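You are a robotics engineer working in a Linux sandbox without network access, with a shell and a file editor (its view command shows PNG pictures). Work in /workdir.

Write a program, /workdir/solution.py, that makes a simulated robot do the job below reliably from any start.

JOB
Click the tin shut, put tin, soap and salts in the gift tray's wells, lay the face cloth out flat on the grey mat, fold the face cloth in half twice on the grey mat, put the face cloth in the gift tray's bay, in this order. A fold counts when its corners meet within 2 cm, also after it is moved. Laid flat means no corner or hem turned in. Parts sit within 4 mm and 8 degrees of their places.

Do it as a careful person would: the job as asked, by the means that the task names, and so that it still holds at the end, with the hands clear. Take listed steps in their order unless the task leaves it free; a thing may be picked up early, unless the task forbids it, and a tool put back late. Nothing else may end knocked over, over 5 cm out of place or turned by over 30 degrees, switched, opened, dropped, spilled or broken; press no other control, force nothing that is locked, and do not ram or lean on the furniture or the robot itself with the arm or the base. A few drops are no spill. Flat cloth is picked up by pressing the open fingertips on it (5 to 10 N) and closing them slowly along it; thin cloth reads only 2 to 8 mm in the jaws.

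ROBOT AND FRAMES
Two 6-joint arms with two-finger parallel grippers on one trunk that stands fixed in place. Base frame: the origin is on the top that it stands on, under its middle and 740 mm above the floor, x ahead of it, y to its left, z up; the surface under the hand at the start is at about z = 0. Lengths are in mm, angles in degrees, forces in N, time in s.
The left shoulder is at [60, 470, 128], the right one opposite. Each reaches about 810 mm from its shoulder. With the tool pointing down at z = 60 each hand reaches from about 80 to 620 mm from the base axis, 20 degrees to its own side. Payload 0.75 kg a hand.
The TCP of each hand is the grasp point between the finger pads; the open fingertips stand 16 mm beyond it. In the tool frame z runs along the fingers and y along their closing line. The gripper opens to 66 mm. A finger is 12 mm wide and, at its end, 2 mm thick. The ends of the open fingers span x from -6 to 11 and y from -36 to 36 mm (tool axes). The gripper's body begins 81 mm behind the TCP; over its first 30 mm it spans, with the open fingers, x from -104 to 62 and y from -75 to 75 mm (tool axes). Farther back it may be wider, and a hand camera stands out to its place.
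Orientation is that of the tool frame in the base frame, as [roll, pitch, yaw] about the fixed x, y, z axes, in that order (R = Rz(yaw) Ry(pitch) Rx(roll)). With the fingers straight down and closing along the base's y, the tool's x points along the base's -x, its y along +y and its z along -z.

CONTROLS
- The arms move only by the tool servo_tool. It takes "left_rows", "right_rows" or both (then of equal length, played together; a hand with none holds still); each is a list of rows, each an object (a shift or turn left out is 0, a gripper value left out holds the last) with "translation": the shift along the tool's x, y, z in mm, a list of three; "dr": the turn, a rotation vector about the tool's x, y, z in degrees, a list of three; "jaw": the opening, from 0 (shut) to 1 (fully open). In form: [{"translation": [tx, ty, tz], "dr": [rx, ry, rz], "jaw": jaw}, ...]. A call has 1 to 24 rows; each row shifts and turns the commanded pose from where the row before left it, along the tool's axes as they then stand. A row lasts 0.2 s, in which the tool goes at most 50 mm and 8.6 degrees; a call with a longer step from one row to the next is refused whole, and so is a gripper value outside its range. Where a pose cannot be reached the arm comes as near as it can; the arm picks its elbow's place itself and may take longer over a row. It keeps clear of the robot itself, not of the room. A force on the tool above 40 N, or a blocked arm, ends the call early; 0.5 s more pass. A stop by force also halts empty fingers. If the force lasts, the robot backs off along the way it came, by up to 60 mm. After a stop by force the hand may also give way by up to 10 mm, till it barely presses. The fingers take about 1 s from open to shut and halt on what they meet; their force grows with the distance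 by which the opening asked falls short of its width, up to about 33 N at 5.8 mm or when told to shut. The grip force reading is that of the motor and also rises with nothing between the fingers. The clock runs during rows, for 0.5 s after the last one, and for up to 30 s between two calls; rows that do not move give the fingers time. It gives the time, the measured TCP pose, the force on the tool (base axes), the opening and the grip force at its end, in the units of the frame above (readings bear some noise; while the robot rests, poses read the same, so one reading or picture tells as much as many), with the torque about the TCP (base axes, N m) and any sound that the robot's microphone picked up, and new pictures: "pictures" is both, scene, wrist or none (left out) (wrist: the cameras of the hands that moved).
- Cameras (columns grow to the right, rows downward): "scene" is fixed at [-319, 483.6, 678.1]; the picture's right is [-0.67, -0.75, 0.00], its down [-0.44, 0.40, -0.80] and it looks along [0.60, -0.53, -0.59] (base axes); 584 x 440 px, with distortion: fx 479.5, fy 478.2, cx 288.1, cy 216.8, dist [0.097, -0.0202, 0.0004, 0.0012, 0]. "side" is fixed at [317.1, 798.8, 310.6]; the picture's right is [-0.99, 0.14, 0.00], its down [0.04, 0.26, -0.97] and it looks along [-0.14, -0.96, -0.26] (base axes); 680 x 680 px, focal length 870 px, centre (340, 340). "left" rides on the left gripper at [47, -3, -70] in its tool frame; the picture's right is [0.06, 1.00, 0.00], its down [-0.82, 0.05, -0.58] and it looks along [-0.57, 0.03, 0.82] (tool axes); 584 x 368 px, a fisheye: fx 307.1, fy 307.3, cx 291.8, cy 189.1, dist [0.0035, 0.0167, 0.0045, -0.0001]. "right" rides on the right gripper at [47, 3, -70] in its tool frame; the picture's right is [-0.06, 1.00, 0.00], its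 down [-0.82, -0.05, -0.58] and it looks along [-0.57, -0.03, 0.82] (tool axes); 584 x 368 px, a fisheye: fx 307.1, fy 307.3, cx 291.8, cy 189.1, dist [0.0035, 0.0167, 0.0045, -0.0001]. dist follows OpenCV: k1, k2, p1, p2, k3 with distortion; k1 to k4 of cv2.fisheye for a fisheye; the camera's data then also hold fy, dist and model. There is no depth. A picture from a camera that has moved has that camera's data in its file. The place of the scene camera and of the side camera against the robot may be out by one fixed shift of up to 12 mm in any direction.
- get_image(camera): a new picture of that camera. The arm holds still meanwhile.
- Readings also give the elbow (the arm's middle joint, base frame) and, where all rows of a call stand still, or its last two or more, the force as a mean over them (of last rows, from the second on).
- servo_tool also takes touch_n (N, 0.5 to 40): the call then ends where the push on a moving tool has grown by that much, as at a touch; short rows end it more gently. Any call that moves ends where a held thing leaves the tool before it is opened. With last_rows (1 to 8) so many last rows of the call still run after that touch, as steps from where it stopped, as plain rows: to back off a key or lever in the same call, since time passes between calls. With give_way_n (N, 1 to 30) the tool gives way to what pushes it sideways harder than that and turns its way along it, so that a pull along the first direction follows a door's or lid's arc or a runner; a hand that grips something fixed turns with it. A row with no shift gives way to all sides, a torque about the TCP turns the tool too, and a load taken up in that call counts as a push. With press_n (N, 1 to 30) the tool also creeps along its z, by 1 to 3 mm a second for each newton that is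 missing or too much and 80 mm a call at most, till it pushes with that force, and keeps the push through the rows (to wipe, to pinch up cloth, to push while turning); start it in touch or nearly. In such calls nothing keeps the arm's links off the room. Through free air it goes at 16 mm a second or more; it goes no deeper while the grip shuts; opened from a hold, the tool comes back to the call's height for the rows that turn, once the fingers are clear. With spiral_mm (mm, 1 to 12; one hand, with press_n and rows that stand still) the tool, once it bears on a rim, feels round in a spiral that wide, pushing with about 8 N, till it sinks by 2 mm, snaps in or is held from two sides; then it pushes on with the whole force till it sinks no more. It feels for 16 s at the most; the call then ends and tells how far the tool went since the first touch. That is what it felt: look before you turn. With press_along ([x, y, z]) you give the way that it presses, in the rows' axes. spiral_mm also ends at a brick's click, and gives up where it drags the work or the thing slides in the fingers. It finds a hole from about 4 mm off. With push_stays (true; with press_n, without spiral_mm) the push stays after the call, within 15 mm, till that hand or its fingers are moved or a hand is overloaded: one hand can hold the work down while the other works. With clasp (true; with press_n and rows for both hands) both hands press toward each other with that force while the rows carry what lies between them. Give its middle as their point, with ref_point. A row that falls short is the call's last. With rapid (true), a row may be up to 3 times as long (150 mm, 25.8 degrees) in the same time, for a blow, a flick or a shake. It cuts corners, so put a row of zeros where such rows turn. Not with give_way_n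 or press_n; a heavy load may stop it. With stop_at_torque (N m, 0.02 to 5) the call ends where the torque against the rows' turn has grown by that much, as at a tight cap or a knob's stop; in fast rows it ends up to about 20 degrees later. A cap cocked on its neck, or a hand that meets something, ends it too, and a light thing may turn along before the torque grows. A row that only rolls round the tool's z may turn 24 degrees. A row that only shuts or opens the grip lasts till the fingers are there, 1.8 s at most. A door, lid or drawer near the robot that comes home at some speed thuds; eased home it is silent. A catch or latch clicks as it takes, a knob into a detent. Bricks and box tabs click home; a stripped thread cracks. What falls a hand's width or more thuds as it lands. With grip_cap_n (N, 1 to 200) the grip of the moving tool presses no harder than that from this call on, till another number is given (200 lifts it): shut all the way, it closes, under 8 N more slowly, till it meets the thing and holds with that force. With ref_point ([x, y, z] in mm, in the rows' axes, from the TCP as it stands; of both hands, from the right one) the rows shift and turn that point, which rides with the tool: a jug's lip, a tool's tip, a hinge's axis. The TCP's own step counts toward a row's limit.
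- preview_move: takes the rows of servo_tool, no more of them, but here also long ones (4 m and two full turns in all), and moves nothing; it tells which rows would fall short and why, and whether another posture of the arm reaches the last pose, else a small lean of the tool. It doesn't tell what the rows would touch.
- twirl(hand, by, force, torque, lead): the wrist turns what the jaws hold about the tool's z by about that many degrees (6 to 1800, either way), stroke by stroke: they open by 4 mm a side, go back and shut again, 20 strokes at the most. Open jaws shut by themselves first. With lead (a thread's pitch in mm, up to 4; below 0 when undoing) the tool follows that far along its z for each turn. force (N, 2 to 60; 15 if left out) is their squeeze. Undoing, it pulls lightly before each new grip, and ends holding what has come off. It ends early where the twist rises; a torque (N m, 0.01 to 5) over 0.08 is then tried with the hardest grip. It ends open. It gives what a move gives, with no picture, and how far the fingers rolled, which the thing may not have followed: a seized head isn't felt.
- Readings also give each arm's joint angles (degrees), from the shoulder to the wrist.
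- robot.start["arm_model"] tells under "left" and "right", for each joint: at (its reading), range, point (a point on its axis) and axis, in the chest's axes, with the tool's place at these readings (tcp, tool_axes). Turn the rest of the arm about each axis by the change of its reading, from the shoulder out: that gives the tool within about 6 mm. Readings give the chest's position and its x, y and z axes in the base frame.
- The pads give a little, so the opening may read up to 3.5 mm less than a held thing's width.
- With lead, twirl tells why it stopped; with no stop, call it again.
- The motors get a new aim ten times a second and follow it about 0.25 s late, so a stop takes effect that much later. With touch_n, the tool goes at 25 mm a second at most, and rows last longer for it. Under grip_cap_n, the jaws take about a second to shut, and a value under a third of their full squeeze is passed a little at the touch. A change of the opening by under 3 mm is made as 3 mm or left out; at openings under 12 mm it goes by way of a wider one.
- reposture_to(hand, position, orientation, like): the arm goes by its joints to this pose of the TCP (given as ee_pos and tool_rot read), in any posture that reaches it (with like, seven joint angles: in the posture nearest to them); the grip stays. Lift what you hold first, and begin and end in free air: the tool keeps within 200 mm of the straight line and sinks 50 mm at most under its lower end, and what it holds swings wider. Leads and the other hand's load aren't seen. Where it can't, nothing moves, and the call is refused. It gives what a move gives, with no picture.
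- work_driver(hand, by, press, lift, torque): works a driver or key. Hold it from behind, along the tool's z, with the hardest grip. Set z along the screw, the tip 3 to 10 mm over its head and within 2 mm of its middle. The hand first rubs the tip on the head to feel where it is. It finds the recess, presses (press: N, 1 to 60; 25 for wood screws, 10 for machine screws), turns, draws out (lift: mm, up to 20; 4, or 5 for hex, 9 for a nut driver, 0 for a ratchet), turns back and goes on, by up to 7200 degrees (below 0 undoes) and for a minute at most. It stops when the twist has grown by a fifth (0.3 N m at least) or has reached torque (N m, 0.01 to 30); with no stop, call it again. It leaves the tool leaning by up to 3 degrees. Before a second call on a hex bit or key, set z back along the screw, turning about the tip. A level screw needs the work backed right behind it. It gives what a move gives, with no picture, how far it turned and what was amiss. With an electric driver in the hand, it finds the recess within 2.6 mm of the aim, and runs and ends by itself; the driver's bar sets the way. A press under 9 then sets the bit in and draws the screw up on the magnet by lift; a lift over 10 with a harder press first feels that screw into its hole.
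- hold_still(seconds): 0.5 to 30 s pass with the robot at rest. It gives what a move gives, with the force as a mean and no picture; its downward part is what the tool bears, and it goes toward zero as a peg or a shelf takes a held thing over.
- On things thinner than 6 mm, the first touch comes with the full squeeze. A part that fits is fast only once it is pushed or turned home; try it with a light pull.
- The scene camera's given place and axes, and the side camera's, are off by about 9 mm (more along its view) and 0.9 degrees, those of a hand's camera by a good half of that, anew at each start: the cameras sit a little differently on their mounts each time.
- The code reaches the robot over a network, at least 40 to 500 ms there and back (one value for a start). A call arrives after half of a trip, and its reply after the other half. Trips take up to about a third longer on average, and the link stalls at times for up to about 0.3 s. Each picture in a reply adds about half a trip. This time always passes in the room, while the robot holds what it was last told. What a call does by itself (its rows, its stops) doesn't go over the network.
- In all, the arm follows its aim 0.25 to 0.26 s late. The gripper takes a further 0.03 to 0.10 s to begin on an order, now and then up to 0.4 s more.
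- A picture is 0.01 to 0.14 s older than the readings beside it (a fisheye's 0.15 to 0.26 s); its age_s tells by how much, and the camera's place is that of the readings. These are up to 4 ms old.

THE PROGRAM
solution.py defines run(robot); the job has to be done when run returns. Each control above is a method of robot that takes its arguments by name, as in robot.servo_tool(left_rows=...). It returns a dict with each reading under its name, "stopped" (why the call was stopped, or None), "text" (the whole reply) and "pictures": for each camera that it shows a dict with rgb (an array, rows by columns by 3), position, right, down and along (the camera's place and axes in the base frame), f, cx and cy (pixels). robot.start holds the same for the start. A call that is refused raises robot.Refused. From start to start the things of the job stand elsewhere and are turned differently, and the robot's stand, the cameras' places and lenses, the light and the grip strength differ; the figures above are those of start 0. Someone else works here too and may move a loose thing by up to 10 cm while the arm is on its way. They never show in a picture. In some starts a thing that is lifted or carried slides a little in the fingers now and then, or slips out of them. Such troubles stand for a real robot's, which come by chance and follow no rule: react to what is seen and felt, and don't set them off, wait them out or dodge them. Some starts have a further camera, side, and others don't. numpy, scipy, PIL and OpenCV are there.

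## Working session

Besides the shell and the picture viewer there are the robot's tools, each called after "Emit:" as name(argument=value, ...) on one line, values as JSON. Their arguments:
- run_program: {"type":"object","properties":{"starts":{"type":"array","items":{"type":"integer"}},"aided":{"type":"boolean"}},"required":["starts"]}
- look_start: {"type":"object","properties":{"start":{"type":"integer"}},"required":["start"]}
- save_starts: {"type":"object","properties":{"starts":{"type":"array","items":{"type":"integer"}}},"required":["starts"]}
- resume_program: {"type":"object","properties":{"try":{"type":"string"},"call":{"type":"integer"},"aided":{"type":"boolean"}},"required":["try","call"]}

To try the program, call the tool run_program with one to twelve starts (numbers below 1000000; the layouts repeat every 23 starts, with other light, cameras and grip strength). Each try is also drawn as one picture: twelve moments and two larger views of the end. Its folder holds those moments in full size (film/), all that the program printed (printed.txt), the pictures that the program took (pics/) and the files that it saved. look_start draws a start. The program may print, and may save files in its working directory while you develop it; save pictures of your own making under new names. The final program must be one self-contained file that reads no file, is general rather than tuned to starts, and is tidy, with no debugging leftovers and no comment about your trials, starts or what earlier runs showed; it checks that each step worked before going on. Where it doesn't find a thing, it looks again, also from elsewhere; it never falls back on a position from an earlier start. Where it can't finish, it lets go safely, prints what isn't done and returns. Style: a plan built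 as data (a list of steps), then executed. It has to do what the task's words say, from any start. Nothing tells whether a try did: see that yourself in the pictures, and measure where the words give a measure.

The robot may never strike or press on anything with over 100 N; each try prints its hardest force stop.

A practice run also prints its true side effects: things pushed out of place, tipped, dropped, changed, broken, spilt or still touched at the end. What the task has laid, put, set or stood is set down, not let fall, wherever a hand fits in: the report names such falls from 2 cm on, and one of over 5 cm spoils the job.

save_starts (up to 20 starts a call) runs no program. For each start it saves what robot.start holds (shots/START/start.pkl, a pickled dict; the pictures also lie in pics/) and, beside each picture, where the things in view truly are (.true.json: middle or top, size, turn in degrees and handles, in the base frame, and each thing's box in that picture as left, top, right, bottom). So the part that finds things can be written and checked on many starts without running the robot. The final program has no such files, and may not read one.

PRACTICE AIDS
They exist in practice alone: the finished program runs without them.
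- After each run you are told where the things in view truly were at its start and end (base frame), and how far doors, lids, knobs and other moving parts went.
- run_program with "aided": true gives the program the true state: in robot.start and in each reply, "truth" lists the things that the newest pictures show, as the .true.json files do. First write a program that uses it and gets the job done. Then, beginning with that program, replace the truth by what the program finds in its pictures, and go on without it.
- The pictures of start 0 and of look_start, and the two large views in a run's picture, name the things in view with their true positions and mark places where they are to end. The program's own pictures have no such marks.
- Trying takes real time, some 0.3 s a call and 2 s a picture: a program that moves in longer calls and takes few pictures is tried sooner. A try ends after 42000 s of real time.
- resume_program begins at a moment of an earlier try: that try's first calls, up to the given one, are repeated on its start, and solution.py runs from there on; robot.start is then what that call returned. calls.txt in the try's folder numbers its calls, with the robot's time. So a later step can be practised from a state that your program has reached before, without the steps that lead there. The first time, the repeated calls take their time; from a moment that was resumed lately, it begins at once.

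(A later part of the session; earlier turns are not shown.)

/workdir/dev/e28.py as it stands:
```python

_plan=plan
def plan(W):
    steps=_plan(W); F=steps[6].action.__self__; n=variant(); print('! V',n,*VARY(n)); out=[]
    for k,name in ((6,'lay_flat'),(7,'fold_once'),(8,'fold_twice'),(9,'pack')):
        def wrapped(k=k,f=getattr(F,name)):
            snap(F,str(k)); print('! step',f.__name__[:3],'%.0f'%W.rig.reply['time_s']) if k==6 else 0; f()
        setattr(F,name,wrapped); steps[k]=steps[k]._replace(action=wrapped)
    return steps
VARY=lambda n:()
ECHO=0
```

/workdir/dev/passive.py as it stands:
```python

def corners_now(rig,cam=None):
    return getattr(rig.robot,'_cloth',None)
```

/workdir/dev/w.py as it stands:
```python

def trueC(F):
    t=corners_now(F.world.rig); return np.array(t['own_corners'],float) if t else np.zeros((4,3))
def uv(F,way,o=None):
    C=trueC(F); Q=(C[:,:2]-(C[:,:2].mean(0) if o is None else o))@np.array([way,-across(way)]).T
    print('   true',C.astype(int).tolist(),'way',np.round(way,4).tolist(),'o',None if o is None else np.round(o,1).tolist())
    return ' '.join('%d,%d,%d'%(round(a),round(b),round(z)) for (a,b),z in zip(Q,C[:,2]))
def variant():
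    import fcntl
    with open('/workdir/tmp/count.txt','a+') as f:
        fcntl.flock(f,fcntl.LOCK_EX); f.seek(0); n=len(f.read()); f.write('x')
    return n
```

View /workdir/runs/080_start445/film.png

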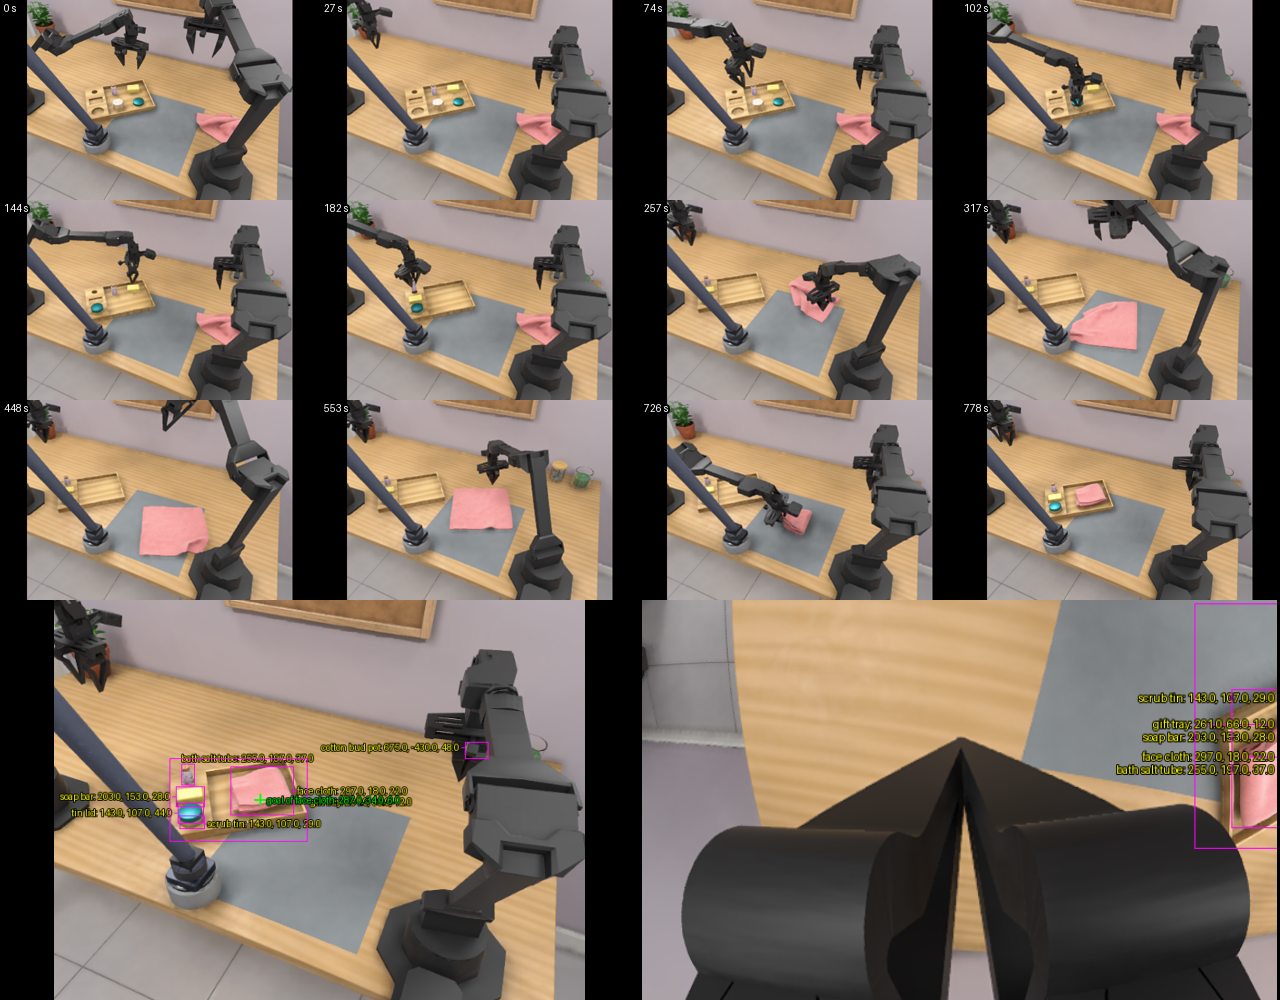

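```bash
cd /workdir && ls && ls src dev | head -200 && wc -l src/*.py && cat dev/final.sh && cat dev/pbuild.sh
```

```text
dev
pics
runs
shots
sim
solution.py
src
start0
tmp
dev:
addrun.py
build.sh
cals.json
cals.py
dry.py
e1.py
e10.py
e11.py
e12.py
e13.py
e14.py
e15.py
e16.py
e17.py
e18.py
e19.py
e2.py
e20.py
e21.py
e22.py
e23.py
e24.py
e25.py
e26.py
e27.py
e28.py
e29.py
e3.py
e30.py
e31.py
e4.py
e5.py
e6.py
e7.py
e8.py
e9.py
ed.py
ends.py
final.sh
geo.py
kin.py
lib.py
logwrap.py
matfit.py
mkcal.py
mkrs.py
montage.py
passive.py
pbuild.sh
pics.py
rp.py
rs.py
seq.py
snap.py
stage.py
sum.py
t1.py
t10.py
t100.py
t101.py
t102.py
t103.py
t104.py
t105.py
t106.py
t107.py
t11.py
t12.py
t13.py
t14.py
t15.py
t16.py
t17.py
t18.py
t19.py
t2.py
t20.py
t21.py
t22.py
t23.py
t24.py
t25.py
t26.py
t27.py
t28.py
t29.py
t3.py
t30.py
t31.py
t32.py
t33.py
t34.py
t35.py
t36.py
t37.py
t38.py
t39.py
t4.py
t40.py
t41.py
t42.py
t43.py
t44.py
t45.py
t46.py
t47.py
t48.py
t49.py
t5.py
t50.py
t51.py
t52.py
t53.py
t54.py
t55.py
t56.py
t57.py
t58.py
t59.py
t6.py
t60.py
t61.py
t62.py
t63.py
t64.py
t65.py
t66.py
t67.py
t68.py
t69.py
t7.py
t70.py
t71.py
t72.py
t73.py
t74.py
t75.py
t76.py
t77.py
t78.py
t79.py
t8.py
t80.py
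t81.py
t82.py
t83.py
t84.py
t85.py
t86.py
t87.py
t88.py
t89.py
t9.py
t90.py
t91.py
t92.py
t93.py
t94.py
t95.py
t96.py
tags.py
tell.py
trayfit.py
u.py
v.py
w.py
x.py
xlib.py
y.py

src:
a_base.py
b_rig.py
c_edges.py
d_world.py
e_cloth_view.py
f_parts_view.py
g_packer.py
h_hands.py
i_folder.py
z_plan.py
   298 src/a_base.py
    95 src/b_rig.py
   229 src/c_edges.py
   252 src/d_world.py
   181 src/e_cloth_view.py
   149 src/f_parts_view.py
   395 src/g_packer.py
   299 src/h_hands.py
   314 src/i_folder.py
    60 src/z_plan.py
  2272 total
#!/bin/bash
# the self-contained program: no DEBUG lines, no wrapper
cd /workdir
cat src/[a-z]_*.py | grep -v '# DEBUG$' | sed 's/print("! /print("/' > solution.py
python3 -c "import ast;ast.parse(open('solution.py').read())" && wc -l solution.py && grep -n 'print(' solution.py
#!/bin/bash
# aided build that only listens to the truth (no extra calls): same timing as the final program
cd /workdir; : > tmp/count.txt; dev/build.sh dev/tell.py dev/passive.py dev/w.py dev/snap.py src/z_plan.py dev/e28.py "$@"
```

```bash
cd /workdir && cat src/a_base.py src/b_rig.py
```

```text
"""Pack the gift tray: shut the tin, fill the wells, then lay out, fold and pack the face cloth.

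Both arms are first calibrated on the tray and the mat, as their own cameras see them. The left hand
handles the small parts. The cloth is rubbed flat, folded by turning its hems over, and carried by its
four corners.
"""

import copy
import math
from collections import namedtuple
from functools import partial
from itertools import islice, product

import cv2
import numpy as np
from scipy import ndimage
from scipy.optimize import least_squares
from scipy.spatial.transform import Rotation


class Trouble(Exception):
    """A step that could not be done."""


class DeadEnd(Trouble):
    """A trouble that another try would not mend."""


# ---------------------------------------------------------------- geometry

def turn(vector):
    """Rotation matrix of a rotation vector in degrees."""
    return cv2.Rodrigues(np.radians(np.asarray(vector, float)))[0]


def turn_of(matrix):
    return np.degrees(Rotation.from_matrix(matrix).as_rotvec())


def frame(position, rotation=None):
    matrix = np.eye(4)
    matrix[:3, 3] = position
    if rotation is not None:
        matrix[:3, :3] = rotation
    return matrix


def flat_frame(x, y, yaw, z=0.0):
    return frame([x, y, z], turn([0, 0, yaw]))


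def nudge(step):
    """The frame of a shift and a rotation vector, six numbers."""
    return frame(step[:3], turn(step[3:]))


def inverse(matrix):
    return frame(-matrix[:3, :3].T @ matrix[:3, 3], matrix[:3, :3].T)


def carry(matrix, points):
    return np.asarray(points, float) @ matrix[:3, :3].T + matrix[:3, 3]


def raised(points, z):
    points = np.asarray(points, float)[..., :2]
    return np.concatenate([points, np.full(points.shape[:-1] + (1,), float(z))], -1)


def norm(vector):
    return np.linalg.norm(vector, axis=-1)


def unit(vector):
    vector = np.asarray(vector, float)
    return vector / (norm(vector)[..., None] + 1e-12)


def bearing(vector):
    return math.degrees(math.atan2(vector[1], vector[0]))


def heading(angle):
    return np.array([math.cos(math.radians(angle)), math.sin(math.radians(angle))])


def across(vector):
    """The vector turned left by a right angle."""
    vector = np.asarray(vector, float)
    return np.stack([-vector[..., 1], vector[..., 0]], -1)


def wrap(angle, period=360.0):
    return (angle + period / 2) % period - period / 2


def distance_to_leg(point, start, end):
    way = end - start
    return norm(start + way * np.clip((point - start) @ way / (way @ way + 1e-9), 0, 1) - point)


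def outside_box(points, centre, size):
    """How far points lie outside a box; below 0 inside it."""
    return (np.abs(points[..., :2] - np.asarray(centre)) - np.asarray(size) / 2).max(-1)


# ---------------------------------------------------------------- cameras

class Camera:
    """A picture with its lens; `place` takes camera axes to the base frame."""

    def __init__(self, picture):
        axes = np.array([picture["right"], picture["down"], picture["along"]], float).T
        self.rgb = np.asarray(picture["rgb"])
        self.place = frame(picture["position"], Rotation.from_matrix(axes).as_matrix())
        self.focal = np.array([picture["f"], picture.get("fy", picture["f"])], float)
        self.centre = np.array([picture["cx"], picture["cy"]], float)
        self.dist = np.array(picture.get("dist", np.zeros(5)), float)
        self.fisheye = picture.get("model") == "fisheye"

    def _stretch(self, angle):
        k, square = self.dist, angle * angle
        return 1 + square * (k[0] + square * (k[1] + square * (k[2] + square * k[3])))

    def project(self, local):
        """Pixels of points given in camera axes."""
        if self.fisheye:
            radius = np.hypot(local[..., 0], local[..., 1]) + 1e-9
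            angle = np.arctan2(radius, local[..., 2])
            flat = local[..., :2] * (angle * self._stretch(angle) / radius)[..., None]
        else:
            k, depth = self.dist, np.maximum(local[..., 2], 1e-3)
            x, y = local[..., 0] / depth, local[..., 1] / depth
            square = np.minimum(x * x + y * y, 2.0)
            gain = 1 + square * (k[0] + square * (k[1] + square * k[4]))
            flat = np.stack([x * gain + 2 * k[2] * x * y + k[3] * (square + 2 * x * x),
                             y * gain + k[2] * (square + 2 * y * y) + 2 * k[3] * x * y], -1)
        return flat * self.focal + self.centre

    def pixels(self, points):
        return self.project(carry(inverse(self.place), points))

    def rays(self, pixels):
        """Unit rays of pixels, in camera axes."""
        pixels = np.asarray(pixels, float)
        flat = (pixels - self.centre) / self.focal
        if self.fisheye:
            radius = norm(flat) + 1e-9
            angle = radius
            for _ in range(8):
                angle = radius / self._stretch(angle)
            return np.concatenate([flat * (np.sin(angle) / radius)[..., None], np.cos(angle)[..., None]], -1)
        rays = raised(flat, 1)
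        for _ in range(6):
            rays[..., :2] += (pixels - self.project(rays)) / self.focal
        return unit(rays)

    def on_plane(self, pixels, z):
        """Where the pixels' rays meet the level plane at height z."""
        rays = self.rays(pixels) @ self.place[:3, :3].T
        return self.place[:3, 3] + rays * ((z - self.place[2, 3]) / np.minimum(rays[..., 2], -1e-3))[..., None]


# ---------------------------------------------------------------- arms

DOWN = np.diag([-1.0, 1.0, -1.0])
TIP = np.array([3.5, 0.0, 15.5])
FULL_GAP = 66.0
JOINTS = [0, 1, 3, 4, 5, 6]
JOINT_LAG = np.array([0.1, 0.52, 0.35, 0.07, 0.1, 0.06])


def stance(point, z, yaw, lean=(0.0, 0.0)):
    """A hand's pose: the point between the fingertips, the way its camera faces, and
    the level vector (degrees) by which the fingers point away from straight down."""
    return np.array([point[0], point[1], z, yaw, lean[0], lean[1]], float)


def tool_frame(pose):
    rotation = turn([pose[5], -pose[4], 0]) @ turn([0, 0, pose[3]]) @ DOWN
    return frame(pose[:3] - rotation @ TIP, rotation)


def stance_of(tool, near):
    """The pose of a tool frame, with the equivalent of its yaw that is nearest to `near`."""
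    fingers = tool[:3, 2]
    lean = unit(fingers[:2]) * math.degrees(math.atan2(norm(fingers[:2]), -fingers[2]))
    upright = turn([lean[1], -lean[0], 0]).T @ tool[:3, :3]
    tip = carry(tool, TIP)
    return stance(tip, tip[2], near + wrap(bearing(-upright[:, 0]) - near), lean)


def swung(pose, lean):
    """The pose with the fingers swung about their tips by a further lean."""
    rotation = turn([lean[1], -lean[0], 0]) @ tool_frame(pose)[:3, :3]
    return stance_of(frame(pose[:3] - rotation @ TIP, rotation), pose[3])


def shifted(pose, shift=(0.0, 0.0), up=0.0):
    return pose + np.array([shift[0], shift[1], up, 0, 0, 0])


class Arm:
    """One arm's kinematics, its readings and the joint offsets found by calibration."""

    def __init__(self, side, start):
        model = start["arm_model"][side]
        chest = frame(start["chest position"], np.array(start["chest axes"], float).T)
        self.side = side
        self.zero = np.array(model["at"], float)[JOINTS]
        self.limits = np.array(model["range"], float)[JOINTS]
        self.points = carry(chest, np.array(model["point"])[JOINTS])
        self.axes = unit(np.array(model["axis"], float)[JOINTS]) @ chest[:3, :3].T
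        self.home = chest @ frame(model["tcp"], Rotation.from_matrix(np.array(model["tool_axes"]).T).as_matrix())
        self.base = self.points[0, :2]
        upper, fore = self.points[2] - self.points[1], self.points[4] - self.points[2]
        self.span = norm(upper) + norm(fore)
        straight = self.zero[2] - math.degrees(math.atan2(np.cross(upper, fore) @ self.axes[2], upper @ fore))
        self.limits[2, 0] = max(self.limits[2, 0], straight + 6)  # the elbow keeps to one side of straight
        self.hand_length = norm(self.home[:3, 3] - self.points[4])
        self.offsets = np.zeros(6)
        self.update(start)
        self.given_mount = inverse(self.read) @ Camera(start["pictures"][side]).place
        self.mount = self.given_mount
        self.goal = self.pose()
        self.aimed, self.drift = self.joints, np.zeros(6)

    def update(self, reply):
        side = self.side
        rotation = Rotation.from_euler("xyz", reply[side + "_tool_rot"], degrees=True).as_matrix()
        self.read = frame(reply[side + "_ee_pos"], rotation)
        self.joints = np.array(reply[side + "_joint angles"], float)[JOINTS]
        self.force = np.array(reply[side + "_ft_force"], float)
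        self.gap = float(reply[side + "_finger_gap"])
        self.grip = float(reply[side + "_grasp_force"])

    def chain(self, joints):
        """The tool's frame and each joint's axis and point at these joint angles."""
        moved, axes, points = np.eye(4), [], []
        for axis, point, angle in zip(self.axes, self.points, joints - self.zero):
            axes.append(moved[:3, :3] @ axis)
            points.append(carry(moved, point))
            rotation = turn(axis * angle)
            moved = moved @ frame(point - rotation @ point, rotation)
        return moved @ self.home, np.array(axes), np.array(points)

    def tool(self, joints):
        return self.chain(joints)[0]

    def solve(self, target, joints):
        """Joint angles for a tool frame, starting from `joints`, and the miss in mm."""
        for _ in range(40):
            now, axes, points = self.chain(joints)
            miss = np.r_[target[:3, 3] - now[:3, 3], 200 * np.radians(turn_of(target[:3, :3] @ now[:3, :3].T))]
            if norm(miss) < 0.02:
                break
            slope = np.r_[np.cross(axes, now[:3, 3] - points).T, 200 * axes.T]
            step = np.degrees(np.linalg.solve(slope.T @ slope + 25 * np.eye(6), slope.T @ miss))
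            joints = np.clip(joints + step * min(1.0, 20 / np.abs(step).max()), *self.limits.T)
        return joints, norm(miss)

    def correction(self, joints, offsets=None):
        """Takes a frame on the hand from where it is read to where it truly is."""
        offsets = self.offsets if offsets is None else offsets
        return self.tool(joints + offsets) @ inverse(self.tool(joints))

    def true_tool(self):
        return self.correction(self.joints) @ self.read

    def outward(self, point):
        """Bearing of a point from the arm's base."""
        return bearing(np.asarray(point[:2]) - self.base)

    def facing(self, point, yaw, period=360.0):
        """The equivalent of `yaw` that turns the wrist least at that point."""
        ahead = self.outward(point)
        return ahead + wrap(yaw - ahead, period)

    def pose(self):
        tool = self.true_tool()
        return stance_of(tool, self.outward(carry(tool, TIP)))

    def posture(self, pose):
        """Joint angles for a pose, elbow up and wrist unflipped, and the miss in mm."""
        joints = np.array([self.zero[0], 0.0, 90.0, 0.0, 90.0, self.zero[5]])
        swing = self.outward(pose) - self.outward(self.home[:3, 3])
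        joints[0] += swing * self.axes[0, 2]
        joints[5] += (pose[3] - swing - bearing(-self.home[:3, 0])) * self.axes[5, 2]
        return self.solve(tool_frame(pose), np.clip(joints, *self.limits.T))

    def reaches(self, pose):
        """Whether the pose is within reach, with room at the joints' ends."""
        wrist = carry(tool_frame(pose), [0, 0, -self.hand_length])
        if norm(wrist - self.points[1]) > self.span - 12 or abs(pose[3] - self.outward(pose)) > 175:
            return False
        joints, miss = self.posture(pose)
        room = np.minimum(joints - self.limits[:, 0], self.limits[:, 1] - joints)
        return bool(miss < 0.5 and room.min() > 6 and joints[4] > 12)


# ---------------------------------------------------------------- motion

class Rig:
    """Both arms, moved along paths of true poses."""

    def __init__(self, robot):
        self.robot = robot
        self.left, self.right = Arm("left", robot.start), Arm("right", robot.start)
        self.reply = robot.start
        self.snaps = 0

    def call(self, name, **arguments):
        self.reply = getattr(self.robot, name)(**arguments)
        for arm in (self.left, self.right):
            arm.update(self.reply)
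        self.snaps += any("snap" in line or "click" in line
                          for line in self.reply["text"].splitlines() if line.startswith("heard"))
        return self.reply

    def move(self, paths, speed=160.0, rest=1, jaw=None, **options):
        """Play `paths` (arm: list of poses, of equal length) together; True if not stopped."""
        tracks = {arm: [] for arm in paths}
        last = {arm: arm.goal for arm in paths}
        for poses in zip(*paths.values()):
            steps = [pose - last[arm] for arm, pose in zip(paths, poses)]
            count = max(1, *(math.ceil(max(norm(step[:3]) / (0.2 * speed), norm(step[3:]) / 7.0) - 1e-6)
                             for step in steps))
            for arm, step in zip(paths, steps):
                tracks[arm] += [last[arm] + step * (k + 1) / count for k in range(count)]
                last[arm] = tracks[arm][-1]
        return self.play({arm: track + track[-1:] * rest for arm, track in tracks.items()}, jaw, **options)

    def go(self, arm, *poses, **options):
        return self.move({arm: poses}, **options)

    def lower(self, arm, pose, heights, **options):
        """Come down on a pose by steps; each step mends what the joints' friction left of the last."""
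        return all(self.go(arm, shifted(pose, up=height), speed=60, **options) for height in heights)

    def unlock(self, arm, pose):
        """Bring an arm whose elbow is nearly straight to a pose by its joints; rows would stall there."""
        if arm.joints[2] < arm.limits[2, 0] + 12:
            tool, like = tool_frame(pose), np.zeros(7)
            like[JOINTS] = arm.posture(pose)[0]
            self.call("reposture_to", hand=arm.side, position=tool[:3, 3].tolist(), like=like.tolist(),
                      orientation=Rotation.from_matrix(tool[:3, :3]).as_euler("xyz", degrees=True).tolist())
            arm.goal, arm.aimed = arm.pose(), arm.joints

    def stay(self, arms, count=1, jaw=None, **options):
        """Rows that stand still: to work the jaws, to press, or for a picture."""
        return self.play({arm: [None] * count for arm in arms}, jaw, **options)

    def play(self, tracks, jaw=None, pictures=None, **options):
        length = len(next(iter(tracks.values())))
        for first in range(0, length, 24):
            arguments = dict(options)
            if pictures and first + 24 >= length:
                arguments["pictures"] = pictures
            for arm, track in tracks.items():
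                gaps = jaw.get(arm) if isinstance(jaw, dict) else jaw
                gaps = list(gaps) if np.ndim(gaps) else [gaps]
                gaps = (gaps + gaps[-1:] * length)[first:first + 24]
                arguments[arm.side + "_rows"] = self.rows(arm, track[first:first + 24], gaps)
            reply = self.call("servo_tool", **arguments)
            stopped = reply["stopped"] or ("out of reach" in reply["text"]
                                           and any(norm((arm.pose() - arm.goal)[:3]) > 15 for arm in tracks))
            if stopped or "press_n" in options:
                for arm in tracks:
                    arm.goal = arm.pose()
            if stopped:
                return False
        return True

    @staticmethod
    def rows(arm, track, gaps):
        """Rows that take the arm through true poses (None stands still), leading each joint by its lag."""
        joints, _ = arm.solve(arm.read, arm.joints)
        joints = joints - 0.4 * np.clip(joints - arm.aimed, -0.2, 0.2)
        rows, command = [], arm.tool(joints + arm.drift * JOINT_LAG)
        for pose, gap in zip(track, gaps):
            shift = spin = np.zeros(3)
            if pose is not None:
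                wanted = arm.solve(tool_frame(pose), joints + arm.offsets)[0] - arm.offsets
                arm.drift = np.clip(arm.drift + (wanted - joints) / 0.12, -1, 1)
                joints, arm.aimed, arm.goal = wanted, wanted, pose
                step = inverse(command) @ arm.tool(joints + arm.drift * JOINT_LAG)
                shift, spin = (part * min(1.0, most / (norm(part) + 1e-9))
                               for part, most in ((step[:3, 3], 49.5), (turn_of(step[:3, :3]), 8.5)))
                command = command @ nudge(np.r_[shift, spin])
            rows.append({"translation": shift.tolist(), "dr": spin.tolist()})
            if gap is not None:
                rows[-1]["jaw"] = float(np.clip(gap / FULL_GAP, 0, 1))
        return rows
```

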